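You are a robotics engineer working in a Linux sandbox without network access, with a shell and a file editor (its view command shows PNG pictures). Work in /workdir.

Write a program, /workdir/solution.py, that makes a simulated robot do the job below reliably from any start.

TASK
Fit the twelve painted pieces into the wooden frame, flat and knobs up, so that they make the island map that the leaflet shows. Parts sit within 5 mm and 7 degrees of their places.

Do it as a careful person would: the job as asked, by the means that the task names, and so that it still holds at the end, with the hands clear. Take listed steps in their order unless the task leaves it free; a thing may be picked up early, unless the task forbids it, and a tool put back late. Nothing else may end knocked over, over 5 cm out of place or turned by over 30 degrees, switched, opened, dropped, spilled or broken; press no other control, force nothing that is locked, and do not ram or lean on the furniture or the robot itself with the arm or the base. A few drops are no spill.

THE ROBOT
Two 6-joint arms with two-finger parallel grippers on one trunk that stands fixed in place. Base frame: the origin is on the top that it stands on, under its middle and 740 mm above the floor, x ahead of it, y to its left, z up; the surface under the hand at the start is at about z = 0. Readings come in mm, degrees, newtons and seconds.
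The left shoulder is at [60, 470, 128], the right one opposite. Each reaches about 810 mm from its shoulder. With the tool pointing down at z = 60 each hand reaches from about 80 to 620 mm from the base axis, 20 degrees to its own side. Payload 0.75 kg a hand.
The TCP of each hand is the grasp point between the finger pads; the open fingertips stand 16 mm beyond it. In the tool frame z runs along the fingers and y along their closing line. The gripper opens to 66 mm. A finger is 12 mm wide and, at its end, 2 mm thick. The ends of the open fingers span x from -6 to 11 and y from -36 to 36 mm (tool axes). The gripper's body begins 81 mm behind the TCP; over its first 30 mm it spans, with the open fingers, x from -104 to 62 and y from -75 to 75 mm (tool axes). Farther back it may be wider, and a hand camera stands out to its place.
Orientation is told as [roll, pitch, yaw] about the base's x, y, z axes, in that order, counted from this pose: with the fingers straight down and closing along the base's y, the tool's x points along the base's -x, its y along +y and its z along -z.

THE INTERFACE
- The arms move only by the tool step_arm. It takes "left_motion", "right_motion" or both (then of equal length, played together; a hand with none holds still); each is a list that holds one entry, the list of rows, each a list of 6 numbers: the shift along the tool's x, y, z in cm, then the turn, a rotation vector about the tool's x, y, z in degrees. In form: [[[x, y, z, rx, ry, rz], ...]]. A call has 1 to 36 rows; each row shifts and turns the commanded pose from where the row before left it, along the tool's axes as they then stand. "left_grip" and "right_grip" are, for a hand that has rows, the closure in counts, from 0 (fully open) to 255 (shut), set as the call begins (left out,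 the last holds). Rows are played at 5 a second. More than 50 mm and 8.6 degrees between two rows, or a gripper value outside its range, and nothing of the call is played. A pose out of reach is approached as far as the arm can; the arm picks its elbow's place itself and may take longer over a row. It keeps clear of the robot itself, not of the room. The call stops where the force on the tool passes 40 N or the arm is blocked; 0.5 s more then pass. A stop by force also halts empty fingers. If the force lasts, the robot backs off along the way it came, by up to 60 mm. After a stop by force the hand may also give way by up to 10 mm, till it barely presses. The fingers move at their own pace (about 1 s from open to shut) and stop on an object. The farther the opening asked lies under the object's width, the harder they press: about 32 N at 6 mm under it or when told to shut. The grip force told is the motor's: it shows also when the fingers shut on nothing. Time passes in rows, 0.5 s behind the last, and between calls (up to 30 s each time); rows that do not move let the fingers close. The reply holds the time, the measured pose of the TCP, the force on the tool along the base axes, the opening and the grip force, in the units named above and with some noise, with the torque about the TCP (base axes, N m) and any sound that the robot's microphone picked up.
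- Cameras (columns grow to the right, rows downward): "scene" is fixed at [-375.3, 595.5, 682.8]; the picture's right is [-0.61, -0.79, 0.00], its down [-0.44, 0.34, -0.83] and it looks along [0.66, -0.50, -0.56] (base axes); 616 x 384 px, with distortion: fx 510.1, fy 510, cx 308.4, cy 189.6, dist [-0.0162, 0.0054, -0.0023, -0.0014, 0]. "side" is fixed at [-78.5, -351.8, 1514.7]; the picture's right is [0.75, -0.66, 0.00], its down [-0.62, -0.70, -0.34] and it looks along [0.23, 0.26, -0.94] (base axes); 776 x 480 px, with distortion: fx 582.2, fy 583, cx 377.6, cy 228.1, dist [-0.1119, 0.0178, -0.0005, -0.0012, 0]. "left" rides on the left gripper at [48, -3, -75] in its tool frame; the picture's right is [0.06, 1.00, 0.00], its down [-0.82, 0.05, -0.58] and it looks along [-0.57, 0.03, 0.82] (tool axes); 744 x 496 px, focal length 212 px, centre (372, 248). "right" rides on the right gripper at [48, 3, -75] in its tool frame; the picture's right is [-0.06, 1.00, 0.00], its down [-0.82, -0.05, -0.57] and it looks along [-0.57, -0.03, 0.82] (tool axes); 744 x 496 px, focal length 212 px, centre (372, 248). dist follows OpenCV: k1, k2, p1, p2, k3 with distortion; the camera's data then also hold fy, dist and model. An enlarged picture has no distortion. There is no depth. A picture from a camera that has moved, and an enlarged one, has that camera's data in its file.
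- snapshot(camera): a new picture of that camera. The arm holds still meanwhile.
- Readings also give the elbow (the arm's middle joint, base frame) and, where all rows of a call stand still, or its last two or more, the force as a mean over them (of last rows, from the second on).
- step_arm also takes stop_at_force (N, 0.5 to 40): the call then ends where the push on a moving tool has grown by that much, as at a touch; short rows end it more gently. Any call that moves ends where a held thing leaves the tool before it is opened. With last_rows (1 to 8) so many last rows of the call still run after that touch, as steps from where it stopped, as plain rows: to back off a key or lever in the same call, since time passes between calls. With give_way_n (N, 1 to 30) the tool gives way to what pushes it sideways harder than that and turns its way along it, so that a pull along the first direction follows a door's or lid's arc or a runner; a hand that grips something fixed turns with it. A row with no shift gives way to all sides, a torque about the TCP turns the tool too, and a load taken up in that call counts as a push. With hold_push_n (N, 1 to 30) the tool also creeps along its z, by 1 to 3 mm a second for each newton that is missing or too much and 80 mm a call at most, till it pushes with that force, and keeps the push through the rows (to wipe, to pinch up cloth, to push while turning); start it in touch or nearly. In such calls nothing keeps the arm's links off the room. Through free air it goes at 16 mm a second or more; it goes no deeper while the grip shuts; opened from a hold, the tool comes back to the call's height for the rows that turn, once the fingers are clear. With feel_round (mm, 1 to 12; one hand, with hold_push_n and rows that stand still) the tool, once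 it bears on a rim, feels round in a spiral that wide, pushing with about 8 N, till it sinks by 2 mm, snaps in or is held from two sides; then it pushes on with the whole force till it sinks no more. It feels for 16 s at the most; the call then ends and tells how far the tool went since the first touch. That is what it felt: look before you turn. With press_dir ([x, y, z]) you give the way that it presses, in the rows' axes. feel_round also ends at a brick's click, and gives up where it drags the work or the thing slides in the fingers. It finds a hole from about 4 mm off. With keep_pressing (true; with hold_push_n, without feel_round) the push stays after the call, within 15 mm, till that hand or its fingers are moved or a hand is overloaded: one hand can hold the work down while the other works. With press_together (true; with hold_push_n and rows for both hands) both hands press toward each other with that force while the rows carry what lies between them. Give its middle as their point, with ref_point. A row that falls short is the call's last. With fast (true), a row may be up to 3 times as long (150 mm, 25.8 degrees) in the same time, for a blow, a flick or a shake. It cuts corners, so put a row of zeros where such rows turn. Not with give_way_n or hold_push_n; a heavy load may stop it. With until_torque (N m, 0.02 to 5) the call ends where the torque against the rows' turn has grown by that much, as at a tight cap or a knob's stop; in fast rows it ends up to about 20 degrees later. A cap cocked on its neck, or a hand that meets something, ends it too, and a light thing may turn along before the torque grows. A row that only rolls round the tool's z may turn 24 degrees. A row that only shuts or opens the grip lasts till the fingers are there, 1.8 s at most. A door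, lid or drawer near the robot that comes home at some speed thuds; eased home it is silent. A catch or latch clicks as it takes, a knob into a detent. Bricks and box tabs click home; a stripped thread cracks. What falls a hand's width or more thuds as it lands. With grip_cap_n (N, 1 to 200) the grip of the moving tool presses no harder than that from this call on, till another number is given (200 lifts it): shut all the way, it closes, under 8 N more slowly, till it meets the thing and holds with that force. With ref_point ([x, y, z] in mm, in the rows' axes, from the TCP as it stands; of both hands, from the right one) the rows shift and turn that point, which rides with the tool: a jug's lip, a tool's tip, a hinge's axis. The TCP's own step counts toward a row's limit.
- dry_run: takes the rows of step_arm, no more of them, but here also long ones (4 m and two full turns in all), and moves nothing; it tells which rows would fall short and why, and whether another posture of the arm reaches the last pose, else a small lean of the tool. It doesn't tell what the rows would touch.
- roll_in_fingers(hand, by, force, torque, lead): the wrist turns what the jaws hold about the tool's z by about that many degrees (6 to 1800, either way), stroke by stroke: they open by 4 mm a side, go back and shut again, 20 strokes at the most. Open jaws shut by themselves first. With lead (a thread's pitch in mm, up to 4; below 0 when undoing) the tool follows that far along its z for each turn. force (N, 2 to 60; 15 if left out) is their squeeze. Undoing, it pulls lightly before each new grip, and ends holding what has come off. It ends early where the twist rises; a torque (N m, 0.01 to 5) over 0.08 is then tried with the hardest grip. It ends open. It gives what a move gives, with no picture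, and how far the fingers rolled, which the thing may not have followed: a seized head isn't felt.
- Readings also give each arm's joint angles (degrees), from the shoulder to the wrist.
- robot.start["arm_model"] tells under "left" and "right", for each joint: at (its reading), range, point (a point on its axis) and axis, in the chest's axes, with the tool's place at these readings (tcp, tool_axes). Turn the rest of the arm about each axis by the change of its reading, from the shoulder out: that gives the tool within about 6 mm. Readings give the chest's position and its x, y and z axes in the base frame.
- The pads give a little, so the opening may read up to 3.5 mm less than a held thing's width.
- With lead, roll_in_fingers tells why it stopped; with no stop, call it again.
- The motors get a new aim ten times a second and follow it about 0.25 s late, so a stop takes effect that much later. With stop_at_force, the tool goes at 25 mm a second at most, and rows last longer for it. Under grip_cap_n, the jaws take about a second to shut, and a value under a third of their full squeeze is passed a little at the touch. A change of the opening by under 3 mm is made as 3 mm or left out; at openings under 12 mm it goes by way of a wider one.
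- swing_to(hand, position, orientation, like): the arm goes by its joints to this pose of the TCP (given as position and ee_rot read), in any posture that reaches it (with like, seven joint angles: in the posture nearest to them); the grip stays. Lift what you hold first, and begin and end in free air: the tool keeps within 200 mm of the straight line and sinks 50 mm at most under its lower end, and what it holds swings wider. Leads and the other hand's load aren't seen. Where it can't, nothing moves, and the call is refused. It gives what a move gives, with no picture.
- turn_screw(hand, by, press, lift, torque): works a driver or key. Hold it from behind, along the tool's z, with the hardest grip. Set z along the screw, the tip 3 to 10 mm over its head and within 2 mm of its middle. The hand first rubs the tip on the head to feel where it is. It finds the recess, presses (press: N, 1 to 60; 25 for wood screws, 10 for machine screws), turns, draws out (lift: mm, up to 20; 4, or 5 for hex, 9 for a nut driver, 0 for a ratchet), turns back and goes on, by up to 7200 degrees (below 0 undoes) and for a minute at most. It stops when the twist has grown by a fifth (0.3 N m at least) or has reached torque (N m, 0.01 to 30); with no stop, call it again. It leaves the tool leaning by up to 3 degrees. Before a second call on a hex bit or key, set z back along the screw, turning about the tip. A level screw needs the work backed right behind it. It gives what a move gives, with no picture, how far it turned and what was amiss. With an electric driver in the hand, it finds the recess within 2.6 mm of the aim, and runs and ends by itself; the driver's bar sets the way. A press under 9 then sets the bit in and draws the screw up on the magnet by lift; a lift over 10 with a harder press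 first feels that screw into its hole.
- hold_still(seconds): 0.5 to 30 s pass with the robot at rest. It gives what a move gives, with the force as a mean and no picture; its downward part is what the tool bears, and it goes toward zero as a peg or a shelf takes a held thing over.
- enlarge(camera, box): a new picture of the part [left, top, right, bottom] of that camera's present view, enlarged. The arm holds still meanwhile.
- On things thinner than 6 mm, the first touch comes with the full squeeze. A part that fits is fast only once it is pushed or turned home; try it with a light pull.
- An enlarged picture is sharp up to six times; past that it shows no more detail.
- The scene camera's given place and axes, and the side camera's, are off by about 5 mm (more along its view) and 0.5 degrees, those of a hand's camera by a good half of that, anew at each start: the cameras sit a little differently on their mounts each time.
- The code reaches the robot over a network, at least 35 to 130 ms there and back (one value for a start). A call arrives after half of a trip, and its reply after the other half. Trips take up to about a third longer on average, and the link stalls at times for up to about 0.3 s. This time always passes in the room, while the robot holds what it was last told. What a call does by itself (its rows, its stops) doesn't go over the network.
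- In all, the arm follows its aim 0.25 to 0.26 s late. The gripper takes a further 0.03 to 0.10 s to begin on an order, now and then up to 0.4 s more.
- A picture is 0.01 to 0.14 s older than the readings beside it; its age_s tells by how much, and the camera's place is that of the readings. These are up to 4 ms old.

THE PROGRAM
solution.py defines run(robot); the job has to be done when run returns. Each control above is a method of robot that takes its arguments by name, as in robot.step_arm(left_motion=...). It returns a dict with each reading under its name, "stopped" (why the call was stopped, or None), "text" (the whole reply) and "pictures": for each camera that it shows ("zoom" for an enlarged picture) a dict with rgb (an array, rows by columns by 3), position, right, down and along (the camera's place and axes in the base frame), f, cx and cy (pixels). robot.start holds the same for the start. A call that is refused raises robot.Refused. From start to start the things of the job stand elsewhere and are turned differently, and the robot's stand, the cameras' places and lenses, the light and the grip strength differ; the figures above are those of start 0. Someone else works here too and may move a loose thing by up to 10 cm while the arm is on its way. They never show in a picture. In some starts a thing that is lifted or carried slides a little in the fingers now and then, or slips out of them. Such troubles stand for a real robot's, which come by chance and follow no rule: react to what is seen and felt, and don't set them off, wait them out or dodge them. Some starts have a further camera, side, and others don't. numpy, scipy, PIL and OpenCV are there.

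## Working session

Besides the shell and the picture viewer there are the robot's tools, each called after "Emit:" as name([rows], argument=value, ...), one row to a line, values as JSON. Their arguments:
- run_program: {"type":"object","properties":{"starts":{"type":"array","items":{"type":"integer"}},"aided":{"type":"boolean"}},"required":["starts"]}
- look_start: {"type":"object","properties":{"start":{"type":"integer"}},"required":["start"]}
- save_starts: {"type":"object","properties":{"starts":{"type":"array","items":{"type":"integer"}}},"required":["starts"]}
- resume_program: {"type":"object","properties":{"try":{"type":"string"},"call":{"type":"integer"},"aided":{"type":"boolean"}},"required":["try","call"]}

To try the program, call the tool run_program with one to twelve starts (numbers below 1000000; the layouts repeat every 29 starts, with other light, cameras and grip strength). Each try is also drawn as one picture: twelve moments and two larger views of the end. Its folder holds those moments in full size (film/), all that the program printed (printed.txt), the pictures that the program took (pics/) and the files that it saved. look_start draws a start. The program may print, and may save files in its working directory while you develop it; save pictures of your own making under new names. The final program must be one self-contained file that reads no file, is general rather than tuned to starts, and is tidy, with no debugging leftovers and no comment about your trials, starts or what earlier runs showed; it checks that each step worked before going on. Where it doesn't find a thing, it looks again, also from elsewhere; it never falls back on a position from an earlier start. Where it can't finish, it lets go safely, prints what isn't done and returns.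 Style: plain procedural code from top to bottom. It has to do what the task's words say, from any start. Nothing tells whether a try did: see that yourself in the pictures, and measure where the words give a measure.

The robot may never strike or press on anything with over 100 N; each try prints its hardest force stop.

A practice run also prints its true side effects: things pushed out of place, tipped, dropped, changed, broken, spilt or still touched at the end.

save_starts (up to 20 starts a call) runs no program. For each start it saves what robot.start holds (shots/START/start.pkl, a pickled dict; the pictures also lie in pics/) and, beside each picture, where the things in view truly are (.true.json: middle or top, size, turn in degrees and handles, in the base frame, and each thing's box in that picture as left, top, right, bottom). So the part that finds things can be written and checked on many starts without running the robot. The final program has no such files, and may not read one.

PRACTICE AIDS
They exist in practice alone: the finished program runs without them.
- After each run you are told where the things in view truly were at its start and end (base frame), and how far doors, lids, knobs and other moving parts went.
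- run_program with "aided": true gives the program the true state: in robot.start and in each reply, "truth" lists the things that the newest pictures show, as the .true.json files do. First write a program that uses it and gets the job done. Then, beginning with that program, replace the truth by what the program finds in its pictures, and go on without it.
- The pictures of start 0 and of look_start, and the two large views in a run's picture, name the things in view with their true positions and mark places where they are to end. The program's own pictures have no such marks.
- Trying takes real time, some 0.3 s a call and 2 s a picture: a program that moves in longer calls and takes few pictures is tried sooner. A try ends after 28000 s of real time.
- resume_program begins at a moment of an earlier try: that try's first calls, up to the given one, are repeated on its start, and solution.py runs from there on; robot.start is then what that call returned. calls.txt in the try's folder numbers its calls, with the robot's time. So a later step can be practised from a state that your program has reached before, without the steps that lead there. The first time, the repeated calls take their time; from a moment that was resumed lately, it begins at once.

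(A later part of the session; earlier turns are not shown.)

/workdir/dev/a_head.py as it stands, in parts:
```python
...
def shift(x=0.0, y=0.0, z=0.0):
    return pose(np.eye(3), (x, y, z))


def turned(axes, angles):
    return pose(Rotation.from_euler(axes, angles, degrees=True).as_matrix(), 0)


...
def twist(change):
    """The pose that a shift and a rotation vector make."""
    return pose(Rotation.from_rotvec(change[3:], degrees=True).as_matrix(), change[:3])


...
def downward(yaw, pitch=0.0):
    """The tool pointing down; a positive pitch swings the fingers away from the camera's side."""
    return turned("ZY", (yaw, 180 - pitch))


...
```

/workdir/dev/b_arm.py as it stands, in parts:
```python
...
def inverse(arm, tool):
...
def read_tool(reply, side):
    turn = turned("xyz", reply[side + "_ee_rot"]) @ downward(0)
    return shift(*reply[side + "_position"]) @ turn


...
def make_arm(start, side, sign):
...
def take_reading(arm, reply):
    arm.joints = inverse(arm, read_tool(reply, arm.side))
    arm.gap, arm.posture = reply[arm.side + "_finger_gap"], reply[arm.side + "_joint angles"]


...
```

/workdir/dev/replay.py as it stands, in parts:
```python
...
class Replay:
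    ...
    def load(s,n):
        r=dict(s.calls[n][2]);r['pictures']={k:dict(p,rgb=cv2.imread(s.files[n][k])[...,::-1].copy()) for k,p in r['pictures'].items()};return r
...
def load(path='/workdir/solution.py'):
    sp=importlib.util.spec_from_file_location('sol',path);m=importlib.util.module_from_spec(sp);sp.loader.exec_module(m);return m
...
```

View /workdir/runs/014_start0/film.png

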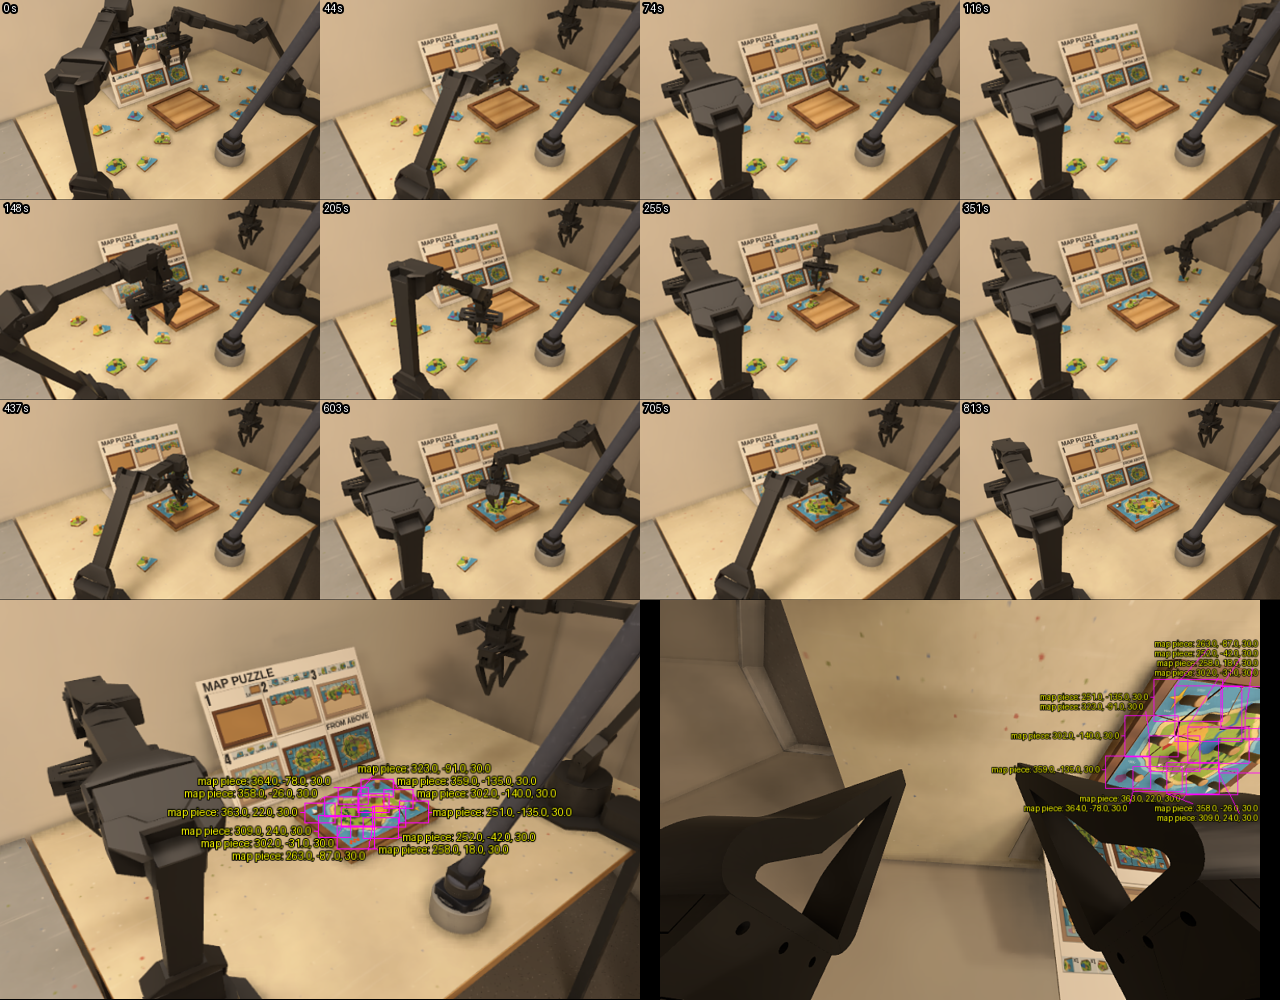

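```bash
cd /workdir && cat > dev/joints.py <<'E'
import sys;sys.path.insert(0,'/workdir/dev')
from replay import *
m=load();globals().update({k:v for k,v in vars(m).items() if not k.startswith('_') and k not in('run',)})
def series(run):
    calls=pickle.load(open(run+'/calls.pkl','rb'))
    arms={s:make_arm(calls[0][2],s,g) for s,g in(('left',1),('right',-1))};out=[]
    for n,(name,kw,r) in enumerate(calls):
        if not isinstance(r,dict): continue
        if name=='swing_to':
            a=arms[kw['hand']];a.command=shift(*kw['position'])@turned('xyz',kw['orientation'])@downward(0);a.halted=False;take_reading(a,r)
        if name=='step_arm':
            for s,a in arms.items():
                if s+'_motion' in kw:
                    c0,q0=inverse(a,a.command),a.joints;rows=kw[s+'_motion'][0]
                    for row in rows:
                        cp=a.command;a.command=a.command@twist(np.array(row)*(10,10,10,1,1,1))
                    take_reading(a,r)
                    if r['stopped']: a.halted=True
                    if not a.halted: out.append(SimpleNamespace(n=n,side=s,c0=c0,cp=inverse(a,cp),c=inverse(a,a.command),q0=q0,q=a.joints,rows=len(rows),force=r[s+'_force'],gap=a.gap,z=read_tool(r,s)[2,3],tool=read_tool(r,s),arm=a))
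    return out
if __name__=='__main__':
    S=series(sys.argv[1])
    for s in S:
        if int(sys.argv[2])<=s.n<=int(sys.argv[3]): print(s.n,s.side[0],s.rows,'dc',' '.join(f'{x:5.2f}' for x in s.c-s.c0),'| dq',' '.join(f'{x:5.2f}' for x in s.q-s.q0),'| lead',' '.join(f'{x:5.2f}' for x in s.c-s.q),f'z {s.z:.1f}',s.force)
    print(s.q)
E
python3 dev/joints.py runs/014_start0 617 645; python3 dev/joints.py runs/014_start0 720 750
```

```text
617 r 2 dc -0.21 -1.46  3.71  0.44 -4.49 -0.23 | dq -0.19 -1.28  3.13  0.45 -4.30 -0.46 | lead -0.20  0.32 -0.06  0.17  0.03 -0.19 z 59.3 [0.8, 1.8, 2.8]
618 r 1 dc  0.00  0.00  0.00 -0.00  0.00  0.00 | dq -0.06 -0.01  0.11  0.05 -0.04  0.02 | lead -0.14  0.33 -0.17  0.11  0.08 -0.21 z 58.6 [0.4, -0.4, 2.0]
621 r 1 dc  0.43  1.96  1.85 -0.47 -2.37  0.45 | dq  0.02 -0.04  1.53 -0.21 -2.13 -0.01 | lead  0.27  2.33  0.14 -0.15 -0.16  0.24 z 50.4 [4.9, 12.1, -0.8]
622 r 1 dc  0.05  0.25 -1.05  0.13  0.23  0.21 | dq  0.20  0.26 -0.35 -0.09  0.06  0.34 | lead  0.13  2.33 -0.56  0.08  0.01  0.11 z 54.5 [1.8, 3.2, -3.4]
623 r 1 dc -0.37  0.08  0.94 -0.09  0.06 -0.15 | dq -0.01  0.20  0.26 -0.03  0.07  0.20 | lead -0.23  2.21  0.12  0.01  0.00 -0.24 z 55.0 [5.6, 12.2, -1.0]
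624 r 1 dc -0.08 -0.03 -0.89 -0.03  0.07 -0.10 | dq -0.11  0.03 -0.67 -0.12  0.54 -0.06 | lead -0.20  2.14 -0.10  0.10 -0.47 -0.28 z 58.7 [-1.2, -2.5, -3.0]
625 r 1 dc  0.45 -1.07  0.32 -0.12  0.54  0.22 | dq  0.05  0.06  0.09 -0.12  0.16  0.18 | lead  0.20  1.02  0.14  0.10 -0.09 -0.24 z 58.8 [1.7, 2.9, 0.2]
626 r 1 dc  0.06 -1.03 -0.71 -0.12  0.16  0.18 | dq  0.05 -0.65 -0.20 -0.07  0.18  0.16 | lead  0.21  0.63 -0.38  0.05 -0.11 -0.23 z 53.9 [-4.4, -10.8, -1.0]
627 r 1 dc  0.04  1.65 -0.14 -0.07  0.18 -0.24 | dq  0.01  0.05 -0.61 -0.17  0.41 -0.13 | lead  0.24  2.23  0.09  0.15 -0.34 -0.34 z 57.4 [-1.5, -3.1, -3.9]
628 r 1 dc -0.57  0.52  1.48  0.49 -1.24 -0.30 | dq -0.16  0.11  0.75  0.21 -0.87 -0.34 | lead -0.16  2.64  0.81  0.43 -0.70 -0.30 z 54.6 [6.1, 12.8, -2.1]
629 r 1 dc  0.60 -0.28 -0.27 -0.35  0.65  0.63 | dq  0.11  0.02  0.23  0.06 -0.13  0.18 | lead  0.33  2.35  0.32  0.03  0.08  0.15 z 53.6 [4.7, 10.0, -0.8]
630 r 1 dc  0.02  0.07  0.08  0.06 -0.13 -0.23 | dq  0.04  0.04  0.05 -0.00 -0.01 -0.06 | lead  0.31  2.38  0.35  0.08 -0.04 -0.02 z 53.7 [4.4, 10.8, -0.3]
631 r 1 dc -0.25  0.00 -0.26 -0.00 -0.01 -0.06 | dq  0.03  0.01 -0.01  0.02  0.25  0.03 | lead  0.04  2.37  0.11  0.06 -0.30 -0.11 z 53.9 [0.6, 1.5, -3.5]
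632 r 1 dc -0.24 -0.13 -0.46  0.02  0.25  0.03 | dq  0.01 -0.01 -0.08 -0.17  0.17  0.25 | lead -0.21  2.25 -0.27  0.25 -0.22 -0.33 z 54.2 [1.7, 3.1, -3.7]
633 r 1 dc  0.56 -0.09 -0.22 -0.17  0.17 -0.09 | dq -0.02  0.06 -0.26 -0.06  0.24 -0.09 | lead  0.36  2.11 -0.23  0.14 -0.30 -0.33 z 56.1 [-0.6, -1.8, -4.1]
634 r 1 dc  0.09 -1.03 -0.22 -0.06  0.24  0.24 | dq  0.13  0.05 -0.06 -0.00  0.10 -0.07 | lead  0.32  1.03 -0.40  0.09 -0.15 -0.02 z 56.8 [-1.5, -6.4, -2.1]
635 r 1 dc -0.60  0.05 -0.20 -0.00  0.10 -0.07 | dq -0.20 -0.06 -0.32 -0.00  0.26  0.01 | lead -0.08  1.14 -0.27  0.09 -0.32 -0.10 z 57.9 [-2.9, -7.0, -2.5]
636 r 1 dc -0.11  1.41  1.75  0.71 -1.51 -0.47 | dq -0.19  0.06  0.96  0.71 -1.31 -0.41 | lead  0.00  2.49  0.52  0.08 -0.52 -0.16 z 53.6 [4.9, 13.2, -0.5]
637 r 1 dc  0.39 -0.07 -0.01 -0.07  0.43  0.12 | dq  0.09  0.06  0.39 -0.01  0.02  0.19 | lead  0.30  2.36  0.12  0.03 -0.11 -0.23 z 52.2 [5.7, 12.5, -1.3]
638 r 1 dc -0.39 -0.01 -0.77 -0.01  0.02 -0.16 | dq -0.01  0.06 -0.04 -0.14  0.07 -0.06 | lead -0.08  2.29 -0.61  0.16 -0.15 -0.33 z 52.9 [0.9, 0.2, -3.2]
639 r 1 dc  0.43 -0.03 -0.25 -0.14  0.07  0.25 | dq  0.08  0.04 -0.32 -0.07  0.04  0.31 | lead  0.26  2.21 -0.54  0.09 -0.13 -0.38 z 54.9 [0.0, -1.0, -4.6]
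640 r 1 dc -0.39 -0.02 -0.07 -0.07  0.04 -0.17 | dq -0.03  0.03 -0.26  0.03  0.16 -0.22 | lead -0.10  2.16 -0.35 -0.01 -0.25 -0.33 z 56.5 [-0.1, -1.0, -4.0]
641 r 1 dc  0.00  0.00  0.00  0.00  0.00  0.00 | dq -0.02 -0.02 -0.11 -0.00  0.09 -0.01 | lead -0.08  2.18 -0.24 -0.01 -0.34 -0.32 z 56.9 [0.3, -0.3, -3.4]
644 r 1 dc  0.16 -2.92  0.16  0.03  0.25  0.24 | dq  0.00 -0.90  0.33 -0.03 -0.15 -0.02 | lead  0.07  0.15 -0.41  0.05  0.07 -0.07 z 47.0 [-1.2, -3.0, 1.5]
645 r 1 dc  0.00  0.00  0.00 -0.00  0.00  0.00 | dq -0.02 -0.30 -0.14 -0.01  0.20 -0.01 | lead  0.09  0.45 -0.27  0.06 -0.13 -0.05 z 45.0 [-3.7, -6.4, 0.5]
[  5.79 100.25 101.77   2.1   88.61  -3.56]
720 l 1 dc  0.49 -0.36  5.47 -0.63 -5.57  0.75 | dq  0.30  0.00  5.37 -0.38 -5.80  0.74 | lead  0.05  0.10 -0.62 -0.34  0.03  0.17 z 61.1 [-0.2, -2.5, 1.8]
721 l 1 dc  0.00 -0.00 -0.00  0.00  0.00 -0.00 | dq  0.05 -0.10  0.05 -0.02 -0.14  0.06 | lead  0.00  0.20 -0.67 -0.32  0.18  0.11 z 59.9 [1.3, -3.1, 2.0]
724 l 1 dc -0.29 -0.38 -0.97  0.40 -0.07 -0.72 | dq -0.00 -0.46 -0.58  0.04 -0.10 -0.51 | lead -0.29  0.27 -1.07  0.03  0.22 -0.10 z 58.6 [-5.0, 11.2, -0.7]
725 l 1 dc -0.09  1.89  1.20  0.04 -0.10  0.53 | dq -0.01 -0.05  0.41  0.01 -0.04  0.22 | lead -0.36  2.21 -0.28  0.06  0.15  0.21 z 55.7 [5.7, -15.0, -1.1]
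726 l 1 dc -0.08  0.02 -1.06  0.01 -0.04  0.08 | dq -0.04  0.15 -0.31  0.00  0.13  0.32 | lead -0.40  2.07 -1.03  0.07 -0.02 -0.02 z 59.0 [0.0, -1.6, -2.8]
727 l 1 dc -0.02 -1.00 -0.11  0.00  0.13 -0.42 | dq -0.04  0.00 -0.49 -0.02  0.07 -0.17 | lead -0.39  1.07 -0.65  0.09  0.04 -0.27 z 61.9 [-2.8, 6.8, -2.3]
728 l 1 dc  0.23  0.00  0.93 -0.02  0.07  0.17 | dq -0.05  0.04  0.52  0.05  0.15 -0.02 | lead -0.12  1.03 -0.24  0.02 -0.04 -0.08 z 59.1 [-0.3, 3.2, -1.5]
729 l 1 dc  0.21  0.04 -0.92  0.05  0.15 -0.02 | dq -0.02 -0.01 -1.21  0.18  0.80 -0.07 | lead  0.11  1.09  0.05 -0.11 -0.69 -0.04 z 65.5 [0.1, 2.2, 0.0]
730 l 1 dc -0.60  1.60  2.37  0.77 -2.06 -0.07 | dq -0.22  0.06  1.66  0.32 -1.84 -0.04 | lead -0.27  2.63  0.76  0.34 -0.91 -0.07 z 57.6 [6.5, -15.0, -0.7]
731 l 1 dc  0.48 -0.29 -0.33 -0.30  0.90 -0.04 | dq -0.01  0.32  0.82  0.20 -0.15 -0.24 | lead  0.22  2.02 -0.40 -0.16  0.14  0.14 z 56.1 [6.1, -13.9, -0.6]
732 l 1 dc  0.02  0.07 -0.62  0.20 -0.15 -0.24 | dq  0.11  0.04 -0.63  0.06  0.44 -0.15 | lead  0.13  2.06 -0.38 -0.01 -0.45  0.05 z 59.9 [0.0, 0.1, -3.5]
733 l 1 dc -0.54 -0.98 -0.33  0.06  0.44  0.14 | dq -0.13  0.02  0.13 -0.00 -0.33  0.07 | lead -0.29  1.06 -0.84  0.04  0.32  0.12 z 59.6 [-0.4, 0.8, -2.5]
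734 l 1 dc  0.48  0.02  0.07 -0.00 -0.33 -0.20 | dq  0.14  0.07 -0.29  0.07  0.33  0.09 | lead  0.06  1.00 -0.48 -0.03 -0.34 -0.17 z 61.8 [-2.5, 8.0, -3.0]
735 l 1 dc -0.49 -1.00 -0.19  0.07  0.33  0.09 | dq -0.25 -0.09 -0.08  0.03 -0.24 -0.07 | lead -0.18  0.09 -0.59  0.01  0.23 -0.02 z 61.5 [0.5, -1.6, 2.1]
736 l 1 dc  0.39  0.95  0.76  0.03 -0.24 -0.07 | dq  0.01  0.03  0.57  0.02 -0.01 -0.05 | lead  0.20  1.01 -0.39  0.03 -0.00 -0.03 z 58.4 [2.6, -7.7, 0.7]
737 l 1 dc  0.09  0.03 -0.53  0.02 -0.01 -0.05 | dq  0.17 -0.02 -0.74  0.18  0.56 -0.13 | lead  0.12  1.06 -0.18 -0.14 -0.56  0.05 z 62.2 [1.3, -2.9, 0.7]
738 l 1 dc -0.48 -1.20 -0.32  0.18  0.56 -0.13 | dq -0.23 -0.32  0.37  0.10  0.25 -0.19 | lead -0.13  0.17 -0.87 -0.06 -0.26  0.11 z 56.5 [-2.8, 6.9, -0.4]
739 l 1 dc  0.59  2.35  1.38 -0.98 -1.71  0.63 | dq  0.12  0.65  1.00 -0.52 -1.67  0.38 | lead  0.34  1.87 -0.48 -0.52 -0.30  0.36 z 58.7 [4.6, -14.3, -1.2]
740 l 1 dc  0.03 -0.84 -0.22  0.49  0.40  0.08 | dq  0.17  0.08  0.18 -0.05  0.23  0.30 | lead  0.20  0.95 -0.89  0.02 -0.13  0.14 z 58.3 [-2.4, 6.4, -3.3]
741 l 1 dc -0.41  0.08 -0.42 -0.05  0.23 -0.18 | dq -0.11  0.03 -0.07  0.19 -0.07 -0.19 | lead -0.10  1.00 -1.24 -0.21  0.17  0.15 z 59.1 [-2.0, 5.5, -2.8]
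742 l 1 dc  0.15  0.03 -0.17  0.19 -0.07 -0.19 | dq -0.00 -0.00 -0.42 -0.07  0.23 -0.00 | lead  0.05  1.03 -1.00  0.05 -0.13 -0.04 z 61.4 [-2.0, 3.3, -1.1]
743 l 1 dc  0.21 -1.08 -0.19 -0.07  0.23 -0.00 | dq  0.27 -0.19 -0.33 -0.13  0.09  0.01 | lead -0.02  0.14 -0.86  0.11  0.01 -0.05 z 61.4 [-2.7, 8.6, -0.7]
744 l 1 dc -0.31  0.88  0.88 -0.13  0.09  0.01 | dq -0.19 -0.05  0.34  0.17  0.09 -0.30 | lead -0.14  1.08 -0.32 -0.19  0.01  0.27 z 58.7 [2.9, -8.3, 0.9]
745 l 1 dc -0.06 -0.05 -0.97  0.17  0.09  0.20 | dq -0.07 -0.04 -0.62  0.08  0.33  0.16 | lead -0.13  1.07 -0.67 -0.10 -0.23  0.31 z 61.7 [-2.1, 7.1, -2.3]
746 l 1 dc -0.02 -1.10 -0.18  0.08  0.33 -0.31 | dq  0.01 -0.13  0.09 -0.02  0.00  0.03 | lead -0.16  0.10 -0.93 -0.00  0.09 -0.04 z 59.8 [-3.2, 8.4, -0.8]
747 l 1 dc -0.04  0.91 -0.14 -0.02  0.00  0.03 | dq  0.01 -0.08 -0.77 -0.05  0.60  0.09 | lead -0.21  1.09 -0.30  0.03 -0.51 -0.09 z 63.1 [-3.3, 8.1, -1.9]
748 l 1 dc  0.13 -1.25 -0.05 -0.05  0.60  0.09 | dq -0.01 -0.51  0.38  0.04  0.18 -0.14 | lead -0.06  0.35 -0.73 -0.07 -0.08  0.14 z 55.4 [-4.5, 10.6, -1.5]
749 l 1 dc  0.00  0.00  0.00  0.00  0.00 -0.00 | dq  0.00 -0.00  0.01 -0.00 -0.02  0.00 | lead -0.06  0.36 -0.74 -0.06 -0.07  0.14 z 55.3 [-3.4, 8.0, 0.6]
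[  5.79 100.25 101.77   2.1   88.61  -3.56]
```

Emit:
run_program(starts=[1,2,3,4,5,6])

```text
start 1: the program ran to its end; ended at 898 s after 877 calls; force stops 0; side effects: pz serpent is still touched; picture: runs/015_start1/film.png
truly, at the start (base frame, mm): map piece middle [474.0, -321.0, 14.0], turned -34.0 degrees; map piece middle [472.0, 253.0, 14.0], turned 128.0 degrees; map piece middle [198.0, -264.0, 14.0], turned -73.0 degrees; map piece middle [373.0, 151.0, 14.0], turned 24.0 degrees; map piece middle [247.0, -430.0, 14.0], turned 18.0 degrees; map piece middle [239.0, 267.0, 14.0], turned -66.0 degrees; map piece middle [149.0, 31.0, 14.0], turned 7.0 degrees; map piece middle [469.0, -573.0, 14.0], turned 64.0 degrees; map piece middle [366.0, -328.0, 14.0], turned 12.0 degrees; map piece middle [388.0, 371.0, 14.0], turned 56.0 degrees; map piece middle [601.0, 365.0, 14.0], turned -175.0 degrees; map piece middle [439.0, -419.0, 14.0], turned 164.0 degrees; puzzle frame middle [357.0, -60.0, 12.0], turned -90.0 degrees; map puzzle leaflet middle [602.0, -55.0, 133.0], turned -93.0 degrees
truly, at the end (base frame, mm): map piece middle [414.0, 7.0, 30.0], turned -93.0 degrees; map piece middle [404.0, -41.0, 30.0], turned -93.0 degrees; map piece middle [411.0, -91.0, 30.0], turned -93.0 degrees; map piece middle [373.0, 151.0, 14.0], turned 24.0 degrees; map piece middle [247.0, -430.0, 14.0], turned 18.0 degrees; map piece middle [239.0, 267.0, 14.0], turned -66.0 degrees; map piece middle [149.0, 31.0, 14.0], turned 7.0 degrees; map piece middle [469.0, -573.0, 14.0], turned 64.0 degrees; map piece middle [307.0, -444.0, 200.0], turned -81.0 degrees; map piece middle [388.0, 371.0, 14.0], turned 56.0 degrees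; map piece middle [601.0, 365.0, 14.0], turned -175.0 degrees; map piece middle [439.0, -419.0, 14.0], turned 164.0 degrees; model tree middle [337.0, 738.0, 22.0], turned -90.0 degrees; model tree middle [277.0, 738.0, 22.0], turned -90.0 degrees; model tree middle [397.0, 738.0, 22.0], turned -90.0 degrees; model tree middle [457.0, 738.0, 22.0], turned -90.0 degrees
Trouble: piece 4 of row 1 is not where it was.
Trouble: piece 4 of row 1 is not where it was.
Trouble: piece 4 of row 1 is not where it was.
Trouble: piece 4 of row 1 is not where it was.
Trouble: piece 4 of row 1 is not where it was.
Trouble: piece 4 of row 1 does not go into its gap.
Not fitted: piece 4 of row 1, piece 1 of row 2, piece 2 of row 2, piece 3 of row 2, piece 4 of row 2, piece 1 of row 3, piece 2 of row 3, piece 3 of row 3, piece 4 of row 3

start 2: the program ran to its end; ended at 1086 s after 1262 calls; force stops 0; side effects: none; picture: runs/015_start2/film.png
truly, at the start (base frame, mm): map piece middle [411.0, -218.0, 14.0], turned -87.0 degrees; map piece middle [336.0, 299.0, 14.0], turned 146.0 degrees; map piece middle [390.0, -402.0, 14.0], turned -154.0 degrees; map piece middle [382.0, 202.0, 14.0], turned -8.0 degrees; map piece middle [232.0, -498.0, 14.0], turned 124.0 degrees; map piece middle [433.0, 500.0, 14.0], turned -42.0 degrees; map piece middle [153.0, 142.0, 14.0], turned 100.0 degrees; map piece middle [254.0, -285.0, 14.0], turned 0.0 degrees; map piece middle [84.0, -166.0, 14.0], turned -91.0 degrees; map piece middle [308.0, 411.0, 14.0], turned 144.0 degrees; map piece middle [485.0, 303.0, 14.0], turned -92.0 degrees; map piece middle [449.0, -506.0, 14.0], turned 107.0 degrees; puzzle frame middle [307.0, -10.0, 12.0], turned -90.0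 degrees; map puzzle leaflet middle [579.0, -42.0, 133.0], turned -89.0 degrees
truly, at the end (base frame, mm): map piece middle [363.0, 72.0, 30.0], turned -90.0 degrees; map piece middle [358.0, 23.0, 30.0], turned -90.0 degrees; map piece middle [364.0, -28.0, 30.0], turned -90.0 degrees; map piece middle [359.0, -86.0, 30.0], turned -90.0 degrees; map piece middle [309.0, 74.0, 30.0], turned -90.0 degrees; map piece middle [301.0, 19.0, 30.0], turned -90.0 degrees; map piece middle [323.0, -42.0, 30.0], turned -90.0 degrees; map piece middle [302.0, -89.0, 30.0], turned -90.0 degrees; map piece middle [258.0, 68.0, 30.0], turned -90.0 degrees; map piece middle [253.0, 8.0, 30.0], turned -90.0 degrees; map piece middle [264.0, -38.0, 30.0], turned -90.0 degrees; map piece middle [250.0, -85.0, 30.0], turned -90.0 degrees; model tree middle [287.0, 788.0, 22.0], turned -90.0 degrees; model tree middle [347.0, 788.0, 22.0], turned -90.0 degrees; model tree middle [227.0, 788.0, 22.0], turned -90.0 degrees; model tree middle [407.0, 788.0, 22.0], turned -90.0 degrees
Trouble: piece 1 of row 2 does not lie flat at its place.
All twelve pieces lie in place.

start 3: the program ran to its end; ended at 875 s after 911 calls; force stops 0; side effects: none; picture: runs/015_start3/film.png
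truly, at the start (base frame, mm): map piece middle [366.0, -344.0, 14.0], turned 84.0 degrees; map piece middle [271.0, 204.0, 14.0], turned -118.0 degrees; map piece middle [248.0, -319.0, 14.0], turned -132.0 degrees; map piece middle [424.0, 126.0, 14.0], turned -105.0 degrees; map piece middle [495.0, -368.0, 14.0], turned 16.0 degrees; map piece middle [183.0, 344.0, 14.0], turned -32.0 degrees; map piece middle [162.0, -10.0, 14.0], turned -1.0 degrees; map piece middle [475.0, -501.0, 14.0], turned 165.0 degrees; map piece middle [406.0, -242.0, 14.0], turned 77.0 degrees; map piece middle [523.0, 408.0, 14.0], turned -91.0 degrees; map piece middle [417.0, 263.0, 14.0], turned -41.0 degrees; map piece middle [351.0, -534.0, 14.0], turned 92.0 degrees; puzzle frame middle [357.0, -60.0, 12.0], turned -90.0 degrees; map puzzle leaflet middle [584.0, -50.0, 133.0], turned -90.0 degrees
truly, at the end (base frame, mm): map piece middle [413.0, 22.0, 30.0], turned -90.0 degrees; map piece middle [408.0, -27.0, 30.0], turned -90.0 degrees; map piece middle [414.0, -78.0, 30.0], turned -90.0 degrees; map piece middle [408.0, -136.0, 30.0], turned -90.0 degrees; map piece middle [358.0, 23.0, 30.0], turned -90.0 degrees; map piece middle [351.0, -31.0, 30.0], turned -90.0 degrees; map piece middle [373.0, -92.0, 30.0], turned -90.0 degrees; map piece middle [352.0, -139.0, 30.0], turned -90.0 degrees; map piece middle [308.0, 17.0, 30.0], turned -90.0 degrees; map piece middle [302.0, -43.0, 30.0], turned -90.0 degrees; map piece middle [312.0, -87.0, 30.0], turned -90.0 degrees; map piece middle [302.0, -134.0, 30.0], turned -90.0 degrees; model tree middle [277.0, 738.0, 22.0], turned -90.0 degrees; model tree middle [337.0, 738.0, 22.0], turned -90.0 degrees; model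 tree middle [397.0, 738.0, 22.0], turned -90.0 degrees; model tree middle [457.0, 738.0, 22.0], turned -90.0 degrees
All twelve pieces lie in place.

start 4: the program ran to its end; ended at 919 s after 1043 calls; force stops 0; side effects: none; picture: runs/015_start4/film.png
truly, at the start (base frame, mm): map piece middle [513.0, -474.0, 14.0], turned -130.0 degrees; map piece middle [163.0, 310.0, 14.0], turned -173.0 degrees; map piece middle [237.0, -474.0, 14.0], turned 44.0 degrees; map piece middle [441.0, 240.0, 14.0], turned -160.0 degrees; map piece middle [80.0, -195.0, 14.0], turned 71.0 degrees; map piece middle [254.0, 474.0, 14.0], turned -166.0 degrees; map piece middle [211.0, 200.0, 14.0], turned -17.0 degrees; map piece middle [457.0, -289.0, 14.0], turned -102.0 degrees; map piece middle [176.0, -147.0, 14.0], turned 7.0 degrees; map piece middle [628.0, 344.0, 14.0], turned 178.0 degrees; map piece middle [363.0, 423.0, 14.0], turned -149.0 degrees; map piece middle [313.0, -223.0, 14.0], turned 176.0 degrees; puzzle frame middle [357.0, -10.0, 12.0], turned -90.0 degrees; map puzzle leaflet middle [623.0, 4.0, 133.0], turned -92.0 degrees
truly, at the end (base frame, mm): map piece middle [414.0, 73.0, 30.0], turned -90.0 degrees; map piece middle [408.0, 24.0, 30.0], turned -90.0 degrees; map piece middle [414.0, -27.0, 30.0], turned -90.0 degrees; map piece middle [409.0, -88.0, 30.0], turned -90.0 degrees; map piece middle [359.0, 74.0, 30.0], turned -90.0 degrees; map piece middle [352.0, 20.0, 30.0], turned -90.0 degrees; map piece middle [374.0, -43.0, 30.0], turned -90.0 degrees; map piece middle [352.0, -91.0, 30.0], turned -90.0 degrees; map piece middle [308.0, 68.0, 30.0], turned -90.0 degrees; map piece middle [303.0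, 8.0, 30.0], turned -90.0 degrees; map piece middle [315.0, -38.0, 30.0], turned -90.0 degrees; map piece middle [303.0, -82.0, 30.0], turned -90.0 degrees; model tree middle [277.0, 788.0, 22.0], turned -90.0 degrees; model tree middle [337.0, 788.0, 22.0], turned -90.0 degrees; model tree middle [397.0, 788.0, 22.0], turned -90.0 degrees; model tree middle [457.0, 788.0, 22.0], turned -90.0 degrees
Trouble: piece 3 of row 3 does not lie flat at its place.
All twelve pieces lie in place.

start 5: the program ran to its end; ended at 555 s after 553 calls; force stops 0; side effects: none; picture: runs/015_start5/film.png
truly, at the start (base frame, mm): map piece middle [301.0, -210.0, 14.0], turned 110.0 degrees; map piece middle [107.0, 255.0, 14.0], turned 76.0 degrees; map piece middle [59.0, -314.0, 14.0], turned -81.0 degrees; map piece middle [311.0, 203.0, 14.0], turned -1.0 degrees; map piece middle [158.0, -237.0, 14.0], turned -86.0 degrees; map piece middle [240.0, 376.0, 14.0], turned -136.0 degrees; map piece middle [209.0, 249.0, 14.0], turned -81.0 degrees; map piece middle [448.0, -478.0, 14.0], turned -126.0 degrees; map piece middle [94.0, 74.0, 14.0], turned 74.0 degrees; map piece middle [433.0, 431.0, 14.0], turned -144.0 degrees; map piece middle [483.0, 298.0, 14.0], turned -91.0 degrees; map piece middle [328.0, -336.0, 14.0], turned -130.0 degrees; puzzle frame middle [257.0, -10.0, 12.0], turned -90.0 degrees; map puzzle leaflet middle [507.0, -38.0, 133.0], turned -85.0 degrees
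truly, at the end (base frame, mm): map piece middle [312.0, 72.0, 30.0], turned -90.0 degrees; map piece middle [306.0, 20.0, 30.0], turned -89.0 degrees; map piece middle [59.0, -314.0, 14.0], turned -81.0 degrees; map piece middle [311.0, 203.0, 14.0], turned -1.0 degrees; map piece middle [158.0, -237.0, 14.0], turned -86.0 degrees; map piece middle [240.0, 376.0, 14.0], turned -136.0 degrees; map piece middle [209.0, 249.0, 14.0], turned -81.0 degrees; map piece middle [448.0, -478.0, 14.0], turned -126.0 degrees; map piece middle [94.0, 74.0, 14.0], turned 74.0 degrees; map piece middle [433.0, 431.0, 14.0], turned -144.0 degrees; map piece middle [483.0, 298.0, 14.0], turned -91.0 degrees; map piece middle [328.0, -336.0, 14.0], turned -130.0 degrees; model tree middle [297.0, 788.0, 22.0], turned -90.0 degrees; model tree middle [357.0, 788.0, 22.0], turned -90.0 degrees; model tree middle [237.0, 788.0, 22.0], turned -90.0 degrees; model tree middle [177.0, 788.0, 22.0], turned -90.0 degrees
Trouble: piece 2 of row 1 is not where it was.
Trouble: the right hand does not get to piece 3 of row 1.
Trouble: piece 1 of row 1 does not lie flat at its place.
Trouble: the right hand does not get to piece 3 of row 1.
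Trouble: the right hand does not get to piece 3 of row 1.
Trouble: the right hand does not get to piece 3 of row 1.
Not fitted: piece 3 of row 1, piece 4 of row 1, piece 1 of row 2, piece 2 of row 2, piece 3 of row 2, piece 4 of row 2, piece 1 of row 3, piece 2 of row 3, piece 3 of row 3, piece 4 of row 3

start 6: the program ran to its end; ended at 805 s after 838 calls; force stops 0; side effects: none; picture: runs/015_start6/film.png
truly, at the start (base frame, mm): map piece middle [545.0, -292.0, 14.0], turned -42.0 degrees; map piece middle [98.0, 58.0, 14.0], turned 91.0 degrees; map piece middle [379.0, -340.0, 14.0], turned 132.0 degrees; map piece middle [445.0, 313.0, 14.0], turned -62.0 degrees; map piece middle [374.0, -211.0, 14.0], turned -19.0 degrees; map piece middle [197.0, 493.0, 14.0], turned 166.0 degrees; map piece middle [430.0, 204.0, 14.0], turned -98.0 degrees; map piece middle [380.0, -470.0, 14.0], turned 83.0 degrees; map piece middle [266.0, -407.0, 14.0], turned 91.0 degrees; map piece middle [262.0, 347.0, 14.0], turned 121.0 degrees; map piece middle [513.0, 470.0, 14.0], turned 126.0 degrees; map piece middle [185.0, -166.0, 14.0], turned -90.0 degrees; puzzle frame middle [357.0, -10.0, 12.0], turned -90.0 degrees; map puzzle leaflet middle [598.0, -5.0, 133.0], turned -88.0 degrees
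truly, at the end (base frame, mm): map piece middle [412.0, 70.0, 30.0], turned -90.0 degrees; map piece middle [407.0, 22.0, 30.0], turned -90.0 degrees; map piece middle [414.0, -29.0, 30.0], turned -90.0 degrees; map piece middle [408.0, -86.0, 30.0], turned -90.0 degrees; map piece middle [356.0, 73.0, 30.0], turned -90.0 degrees; map piece middle [197.0, 493.0, 14.0], turned 166.0 degrees; map piece middle [430.0, 204.0, 14.0], turned -98.0 degrees; map piece middle [380.0, -470.0, 14.0], turned 83.0 degrees; map piece middle [266.0, -407.0, 14.0], turned 91.0 degrees; map piece middle [262.0, 347.0, 14.0], turned 121.0 degrees; map piece middle [513.0, 470.0, 14.0], turned 126.0 degrees; map piece middle [185.0, -166.0, 14.0], turned -90.0 degrees
Trouble: piece 4 of row 1 is not where it was.
Trouble: the left hand does not get to piece 2 of row 2.
Trouble: the frame is not where it was.
Trouble: piece 1 of row 1 is not where it was.
Trouble: piece 1 of row 1 is not where it was.
Trouble: the left hand does not see the frame.
Not fitted: piece 1 of row 1, piece 2 of row 1, piece 1 of row 2, piece 2 of row 2, piece 3 of row 2, piece 4 of row 2, piece 1 of row 3, piece 2 of row 3, piece 3 of row 3, piece 4 of row 3
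```

```bash
cd /workdir; grep -E "fit_piece 3|fit_loose (3|8)|TROUBLE|=== plan|tray \[|paint marks" runs/015_start1/verbose.txt | cut -c1-140 | awk '!/tray/ || NR%4==0' | head -90
```

```text
[92 55s]   fit_piece 3 (array([ 347.1 , -336.6 ,   12.48, -168.65,    0.74]), 64, 0.61)
[92 55s]   fit_piece 3 (array([ 373.71, -334.55,  -10.1 , -162.55,   11.03]), 109, 0.7)
[92 55s] fit_loose 3 (array([ 373.71, -334.55,  -10.1 , -162.55,   11.03]), 109, 0.7)
[138 78s] fit_loose 8 None
[159 87s] fit_loose 8 None
[212 111s] fit_loose 8 None
[212 112s] === plan 0 right (144, -12) None
[217 114s] paint marks 107 162
[236 122s] piece in tray [ 5.57 -3.22  7.11 -0.16  0.97]
[245 125s] piece in tray [ 1.51 -2.19  0.29  0.51  0.19]
[281 141s] fit_loose 8 None
[293 146s] fit_loose 8 (array([ 372.88,  137.49,  -11.35, -160.46,   25.37]), 127, 0.72)
[293 146s] === plan 1 left (60, -12) None
[297 148s] paint marks 441 144
[316 157s] tray [351.54 -61.94   0.2  -90.15   0.54]
[331 163s] tray [351.48 -61.75   0.15 -90.22   0.5 ]
[342 167s] tray [351.4  -61.87   0.23 -90.2    0.34]
[353 171s] === plan 2 right (72, 0) None
[358 173s] paint marks 262 127
[375 179s] piece in tray [ 2.79 -3.81  5.88 -0.24  1.35]
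[385 183s] piece in tray [ 0.07 -1.5  12.17 -0.15  0.31]
[398 189s] === plan 3 right (48, 0) None
[402 191s]   fit_piece 3 None
[402 191s]   fit_piece 3 None
[402 191s] fit_loose 3 None
[402 191s] pick TROUBLE piece 4 of row 1 is not where it was
[425 201s]   fit_piece 3 (array([ 357.25, -329.31,   24.7 , -168.17,    0.08]), 106, 0.68)
[425 201s]   fit_piece 3 None
[425 201s] fit_loose 3 None
[431 204s]   fit_piece 3 (array([ 360.15, -331.33,   20.4 , -168.16,    0.04]), 107, 0.69)
[431 204s]   fit_piece 3 (array([ 360.14, -331.32,   20.14, -168.16,    0.51]), 106, 0.68)
[431 204s] fit_loose 3 None
[440 207s]   fit_piece 3 (array([ 346.47, -337.27,   13.11, -168.75,    0.77]), 66, 0.68)
[440 207s]   fit_piece 3 (array([ 358.86, -338.78,    2.22, -169.73,    3.34]), 63, 0.64)
[440 207s] fit_loose 3 None
[446 209s]   fit_piece 3 (array([ 342.21, -328.51,   24.58, -168.07,    0.58]), 102, 0.66)
[446 210s]   fit_piece 3 (array([ 369.39, -333.34,  -11.66, -162.57,   19.24]), 109, 0.7)
[446 210s] fit_loose 3 None
[452 212s]   fit_piece 3 (array([ 352.15, -329.77,   27.15, -168.12,    0.2 ]), 107, 0.69)
[452 212s]   fit_piece 3 None
[452 212s] fit_loose 3 None
[458 214s]   fit_piece 3 (array([ 361.59, -331.09,    1.09, -168.19,    0.04]), 61, 0.66)
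[458 214s]   fit_piece 3 (array([ 365.27, -328.52,  -20.98, -167.89,   24.52]), 100, 0.7)
[458 214s] fit_loose 3 None
[493 230s]   fit_piece 3 (array([ 369.36, -339.55,   25.14, -168.24,    0.26]), 106, 0.77)
[493 230s]   fit_piece 3 (array([ 362.53, -340.84,    9.02, -162.73,   18.69]), 130, 0.84)
[493 230s] fit_loose 3 (array([ 362.53, -340.84,    9.02, -162.73,   18.69]), 130, 0.84)
[493 231s] === plan 3 right (96, 0) None
[497 234s]   fit_piece 3 None
[497 234s]   fit_piece 3 None
[497 234s] fit_loose 3 None
[497 234s] pick TROUBLE piece 4 of row 1 is not where it was
[514 245s] tray [351.54 -61.8    0.05 -90.     0.17]
[520 247s]   fit_piece 3 (array([ 356.28, -330.  ,   24.59, -168.2 ,    0.09]), 106, 0.68)
[520 247s]   fit_piece 3 None
[520 247s] fit_loose 3 None
[526 250s]   fit_piece 3 (array([ 358.91, -331.88,   20.27, -168.15,    0.04]), 106, 0.68)
[526 250s]   fit_piece 3 None
[526 250s] fit_loose 3 None
[535 255s]   fit_piece 3 (array([ 346.71, -336.35,   13.23, -168.71,    0.78]), 62, 0.67)
[535 255s]   fit_piece 3 (array([ 359.01, -338.07,    2.39, -169.41,    3.1 ]), 64, 0.67)
[535 255s] fit_loose 3 None
[541 257s]   fit_piece 3 (array([ 342.53, -328.45,   24.3 , -168.16,    0.59]), 100, 0.65)
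[541 257s]   fit_piece 3 (array([ 370.25, -333.51,  -12.44, -162.65,   19.02]), 111, 0.72)
[541 257s] fit_loose 3 (array([ 370.25, -333.51,  -12.44, -162.65,   19.02]), 111, 0.72)
[541 257s] === plan 3 right (-168, 0) None
[545 259s]   fit_piece 3 None
[545 259s]   fit_piece 3 None
[545 259s] fit_loose 3 None
[545 259s] pick TROUBLE piece 4 of row 1 is not where it was
[562 269s] tray [351.87 -61.63   0.15 -89.94   0.2 ]
[568 271s]   fit_piece 3 (array([ 357.04, -329.67,   24.54, -168.21,    0.09]), 107, 0.69)
[568 271s]   fit_piece 3 None
[568 271s] fit_loose 3 None
[574 274s]   fit_piece 3 (array([ 359.87, -331.28,   20.23, -168.14,    0.04]), 106, 0.68)
[574 274s]   fit_piece 3 (array([ 360.1 , -331.29,   20.15, -168.12,    4.93]), 107, 0.69)
[574 274s] fit_loose 3 None
[583 279s]   fit_piece 3 (array([ 346.82, -336.51,   13.36, -168.67,    0.78]), 65, 0.68)
[583 279s]   fit_piece 3 (array([ 359.07, -338.15,    2.51, -169.76,    3.33]), 66, 0.67)
[583 279s] fit_loose 3 None
[589 281s]   fit_piece 3 (array([ 342.07, -328.05,   24.45, -168.07,    0.59]), 103, 0.66)
[589 281s]   fit_piece 3 (array([ 369.55, -333.3 ,  -11.86, -162.55,   18.84]), 109, 0.7)
[589 281s] fit_loose 3 None
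[595 284s]   fit_piece 3 (array([ 352.03, -329.76,   27.14, -168.15,    0.19]), 106, 0.68)
[595 284s]   fit_piece 3 None
[595 284s] fit_loose 3 None
[601 287s]   fit_piece 3 (array([ 361.42, -330.84,    1.03, -168.25,    0.04]), 61, 0.66)
[601 287s]   fit_piece 3 None
[601 287s] fit_loose 3 None
[636 307s]   fit_piece 3 (array([ 369.13, -339.68,   25.94, -168.28,    0.29]), 106, 0.76)
```

```bash
cd /workdir && grep -E "calibrated" -A1 runs/015_start[56]/verbose.txt | cut -c1-200; grep -vE "cands|\] [0-9]+ \[|fit_loose|seats" runs/015_start5/verbose.txt | awk '/=== plan 1/{f=1} f' | cut -c1-170 | grep -vE "hold|entry" | head -70
```

```text
runs/015_start5/verbose.txt:[34 20s] calibrated left [[ 0.   -0.35 -0.27 -0.32  0.03 -3.56  0.   -0.   -0.34  3.29 -0.32  1.33  0.09 -0.03 -0.26]
runs/015_start5/verbose.txt- [ 0.   -0.    0.    0.   -0.   -0.    0.   -0.    0.   -0.    0.   -0.    0.    0.    0.  ]] [257.91 -12.05   0.   -89.56   0.  ] [181.37 160.28 124.14] 
--
runs/015_start5/verbose.txt:[65 38s] calibrated right [[ 0.46 -0.31 -0.19 -0.32  0.01 -3.49  0.06  1.18 -0.36  3.31 -0.33  1.25  0.09 -0.03 -0.26]
runs/015_start5/verbose.txt- [ 1.08 -0.51 -0.76 -1.   -2.32 -1.   -0.06 -1.18 -1.28  2.37  1.16 -4.59  0.05 -0.1  -0.03]] [261.59  -9.01   0.   -89.17   0.  ] [215.25 187.21 145.  ] 
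--
runs/015_start6/verbose.txt:[34 20s] calibrated left [[ 0.   -0.26 -0.13  1.27  1.38  0.6   0.    0.   -0.48  1.93  4.36 -1.02  0.12  0.16 -0.08]
runs/015_start6/verbose.txt- [-0.    0.   -0.   -0.   -0.    0.    0.   -0.    0.   -0.    0.    0.   -0.    0.    0.  ]] [356.03  -7.5    0.   -89.67   0.  ] [232.75 208.14 163.41] 
--
runs/015_start6/verbose.txt:[65 38s] calibrated right [[-0.14 -0.31 -0.2   1.26  1.4   0.56  0.05 -1.3  -0.38  1.94  4.36 -0.95  0.12  0.16 -0.09]
runs/015_start6/verbose.txt- [ 1.52 -0.6  -0.21 -3.99 -0.04  1.16 -0.05  1.3   0.24  3.49  3.08  2.41 -0.22 -0.11  0.1 ]] [355.08  -9.7    0.   -89.77   0.  ] [210.18 189.44 157.  ] 
[194 101s] === plan 1 left (120, 0) None
[199 104s]   fit_piece 1 None
[199 104s]   fit_piece 1 None
[199 104s] pick TROUBLE piece 2 of row 1 is not where it was
[203 106s] match_frame 0.78 [261.  -9.   0. -90.   0.]
[203 106s] sight_frame (array([261.05,  -8.72,  -0.01, -89.2 ,   0.32]), 1370, 0.84) [0.17 0.08 0.28 0.22 0.11 0.06]
[207 108s] tray [261.54  -8.95   0.01 -89.16   0.15]
[207 108s]   fit_piece 0 (array([312.64,  73.76,  16.28, -88.95,   0.29]), 248, 0.98)
[207 108s] lies_home 0 True [ 0.73 -4.12  0.52  0.21  0.15] packed [-0.28  0.27]
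[213 110s]   fit_piece 1 (array([123.76, 330.06,   0.38,  73.14,   0.05]), 135, 0.94)
[213 111s] === plan 1 left (180, 12) None
[217 112s]   fit_piece 1 (array([124.4 , 330.67,   0.79,  73.09,   0.02]), 134, 0.93)
[217 112s] paint marks 462 144
[221 113s] settle True 3 1.0 [ 0.37 -0.6   0.   -0.67  0.02 -0.81] 0.72
[222 114s] sink 1 0.67 [0.4, -0.5, 2.2]
[227 115s]   fit_piece 1 (array([123.62, 332.32,  60.8 ,  72.28,   0.97]), 517, 0.96)
[231 119s]   fit_piece 1 (array([309.6 ,  29.39,  54.04, -88.48,   1.33]), 518, 0.96)
[231 119s] tray [261.37  -8.96  -0.05 -89.13   0.04]
[231 119s] piece in tray [-5.5   0.4  38.12  0.64  1.37]
[235 121s]   fit_piece 1 (array([303.83,  23.29,  24.85, -89.24,   0.76]), 519, 0.96)
[235 121s] tray [261.09  -8.96   0.11 -89.18   0.03]
[235 121s] piece in tray [ 0.43 -5.2   8.76 -0.06  0.76]
[237 122s] settle True 2 0.8 [-0.47 -0.1   0.   -0.58 -0.23 -0.25] 0.87
[240 123s]   fit_piece 1 (array([308.67,  19.85,  30.05, -88.92,   0.2 ]), 519, 0.96)
[240 123s] tray [261.15  -8.96   0.27 -89.11   0.07]
[240 123s] piece in tray [ 4.03 -0.46 13.83  0.19  0.2 ]
[241 123s] sink 1 -3.09 [-1.5, 1.8, 4.3]
[244 124s]   fit_piece 1 (array([307.53,  22.4 ,  16.53, -88.96,   1.18]), 515, 0.96)
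[244 124s] tray [260.88  -8.96   0.23 -89.1    0.06]
[244 124s] piece in tray [ 1.45 -1.27  0.37  0.14  1.22]
[244 124s] dipped 12
[249 126s] settle False 5 0.35 [ 0.16 -0.84  0.    0.14 -0.17  0.01] -0.47
[249 126s] sink 0 0.43 [-0.1, -1.8, 2.6]
[255 128s] tray [261.82  -5.89  -1.06 -89.23   1.33]
[255 128s]   fit_piece 1 (array([309.02,  25.45,  15.82, -89.03,   0.15]), 597, 0.99)
[255 128s] lies_home 1 True [ 1.36 -1.19  1.98  0.2   1.38] packed [-0.84  0.36]
[255 129s] === plan 2 right (-156, 12) None
[260 132s]   fit_piece 2 (array([  72.09, -314.15,    1.18,  -79.93,    0.12]), 120, 0.94)
[260 132s] paint marks 246 127
[261 132s] TEXT ["right hand out of reach, approached as far as the arm can: row 1 (row 1: the arm would meet the robot's body; short by 3.0 mm and 0.0 degrees)", "right 
[286 137s] settle False 25 1.0 [-4.6  21.76  0.    8.35  0.82  1.06] 17.28
[286 137s] pick TROUBLE the right hand does not get to piece 3 of row 1
[292 140s] match_frame 0.79 [261.  -9.   0. -90.   0.]
[292 140s] sight_frame (array([261.05,  -8.92,  -0.19, -89.22,   0.3 ]), 1497, 0.91) [0.16 0.08 0.28 0.22 0.1  0.06]
[296 142s] tray [263.01  -7.05  -1.48 -89.52   2.38]
[296 142s]   fit_piece 0 (array([314.29,  75.49,  16.37, -89.06,   0.16]), 248, 0.98)
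[296 142s] lies_home 0 False [ 1.29 -4.13  4.18  0.46  2.38] packed [-0.28  0.27]
[299 143s] tray [261.46  -9.    -0.13 -89.2    0.18]
[299 143s]   fit_piece 1 (array([309.13,  25.01,  15.75, -89.03,   0.18]), 596, 0.98)
[299 143s] lies_home 1 True [-1.24 -0.29  0.05  0.17  0.19] packed [-0.84  0.36]
[306 147s]   fit_piece 2 (array([  72.51, -314.83,    1.08,  -79.99,    0.06]), 364, 0.98)
[306 147s] === plan 0 left (132, 0) None
[311 149s]   fit_piece 0 (array([314.46,  75.27,  16.16, -89.08,   0.16]), 251, 0.99)
[315 150s] settle True 3 1.0 [-0.35 -0.06  0.   -0.    0.13 -0.05] -0.2
[316 151s] sink 1 -2.61 [0.7, -1.1, 2.7]
[321 152s]   fit_piece 0 (array([313.27,  75.98,  60.19, -89.02,   0.1 ]), 291, 0.97)
[325 153s]   fit_piece 0 (array([319.1 ,  79.46,  56.44, -88.91,   0.67]), 291, 0.97)
[325 154s] tray [260.91  -8.21   0.33 -88.97   0.17]
[325 154s] piece in tray [-4.11  3.32 39.91  0.06  0.56]
[329 155s]   fit_piece 0 (array([314.32,  77.4 ,  26.78, -88.85,   0.98]), 289, 0.97)
[329 155s] tray [261.07  -8.04   0.03 -88.89   0.16]
[329 155s] piece in tray [-1.82 -1.51 10.5   0.04  0.83]
[347 160s] settle True 18 0.25 [-0.03 -0.24  0.    0.03  0.22 -0.03] 0.02
[350 161s]   fit_piece 0 (array([316.82,  75.21,  29.6 , -88.91,   0.62]), 291, 0.97)
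[350 162s] tray [260.93  -8.18   0.38 -88.85   0.2 ]
[350 162s] piece in tray [ 0.37  1.05 13.28 -0.06  0.81]
[351 162s] sink 1 -2.04 [-2.6, 3.4, 0.5]
[354 163s]   fit_piece 0 (array([314.3 ,  76.73,  17.28, -88.9 ,   0.92]), 290, 0.97)
[354 163s] tray [260.97  -8.16   0.22 -88.8    0.17]
[354 163s] piece in tray [-1.15 -1.33  0.9  -0.1   0.75]
```

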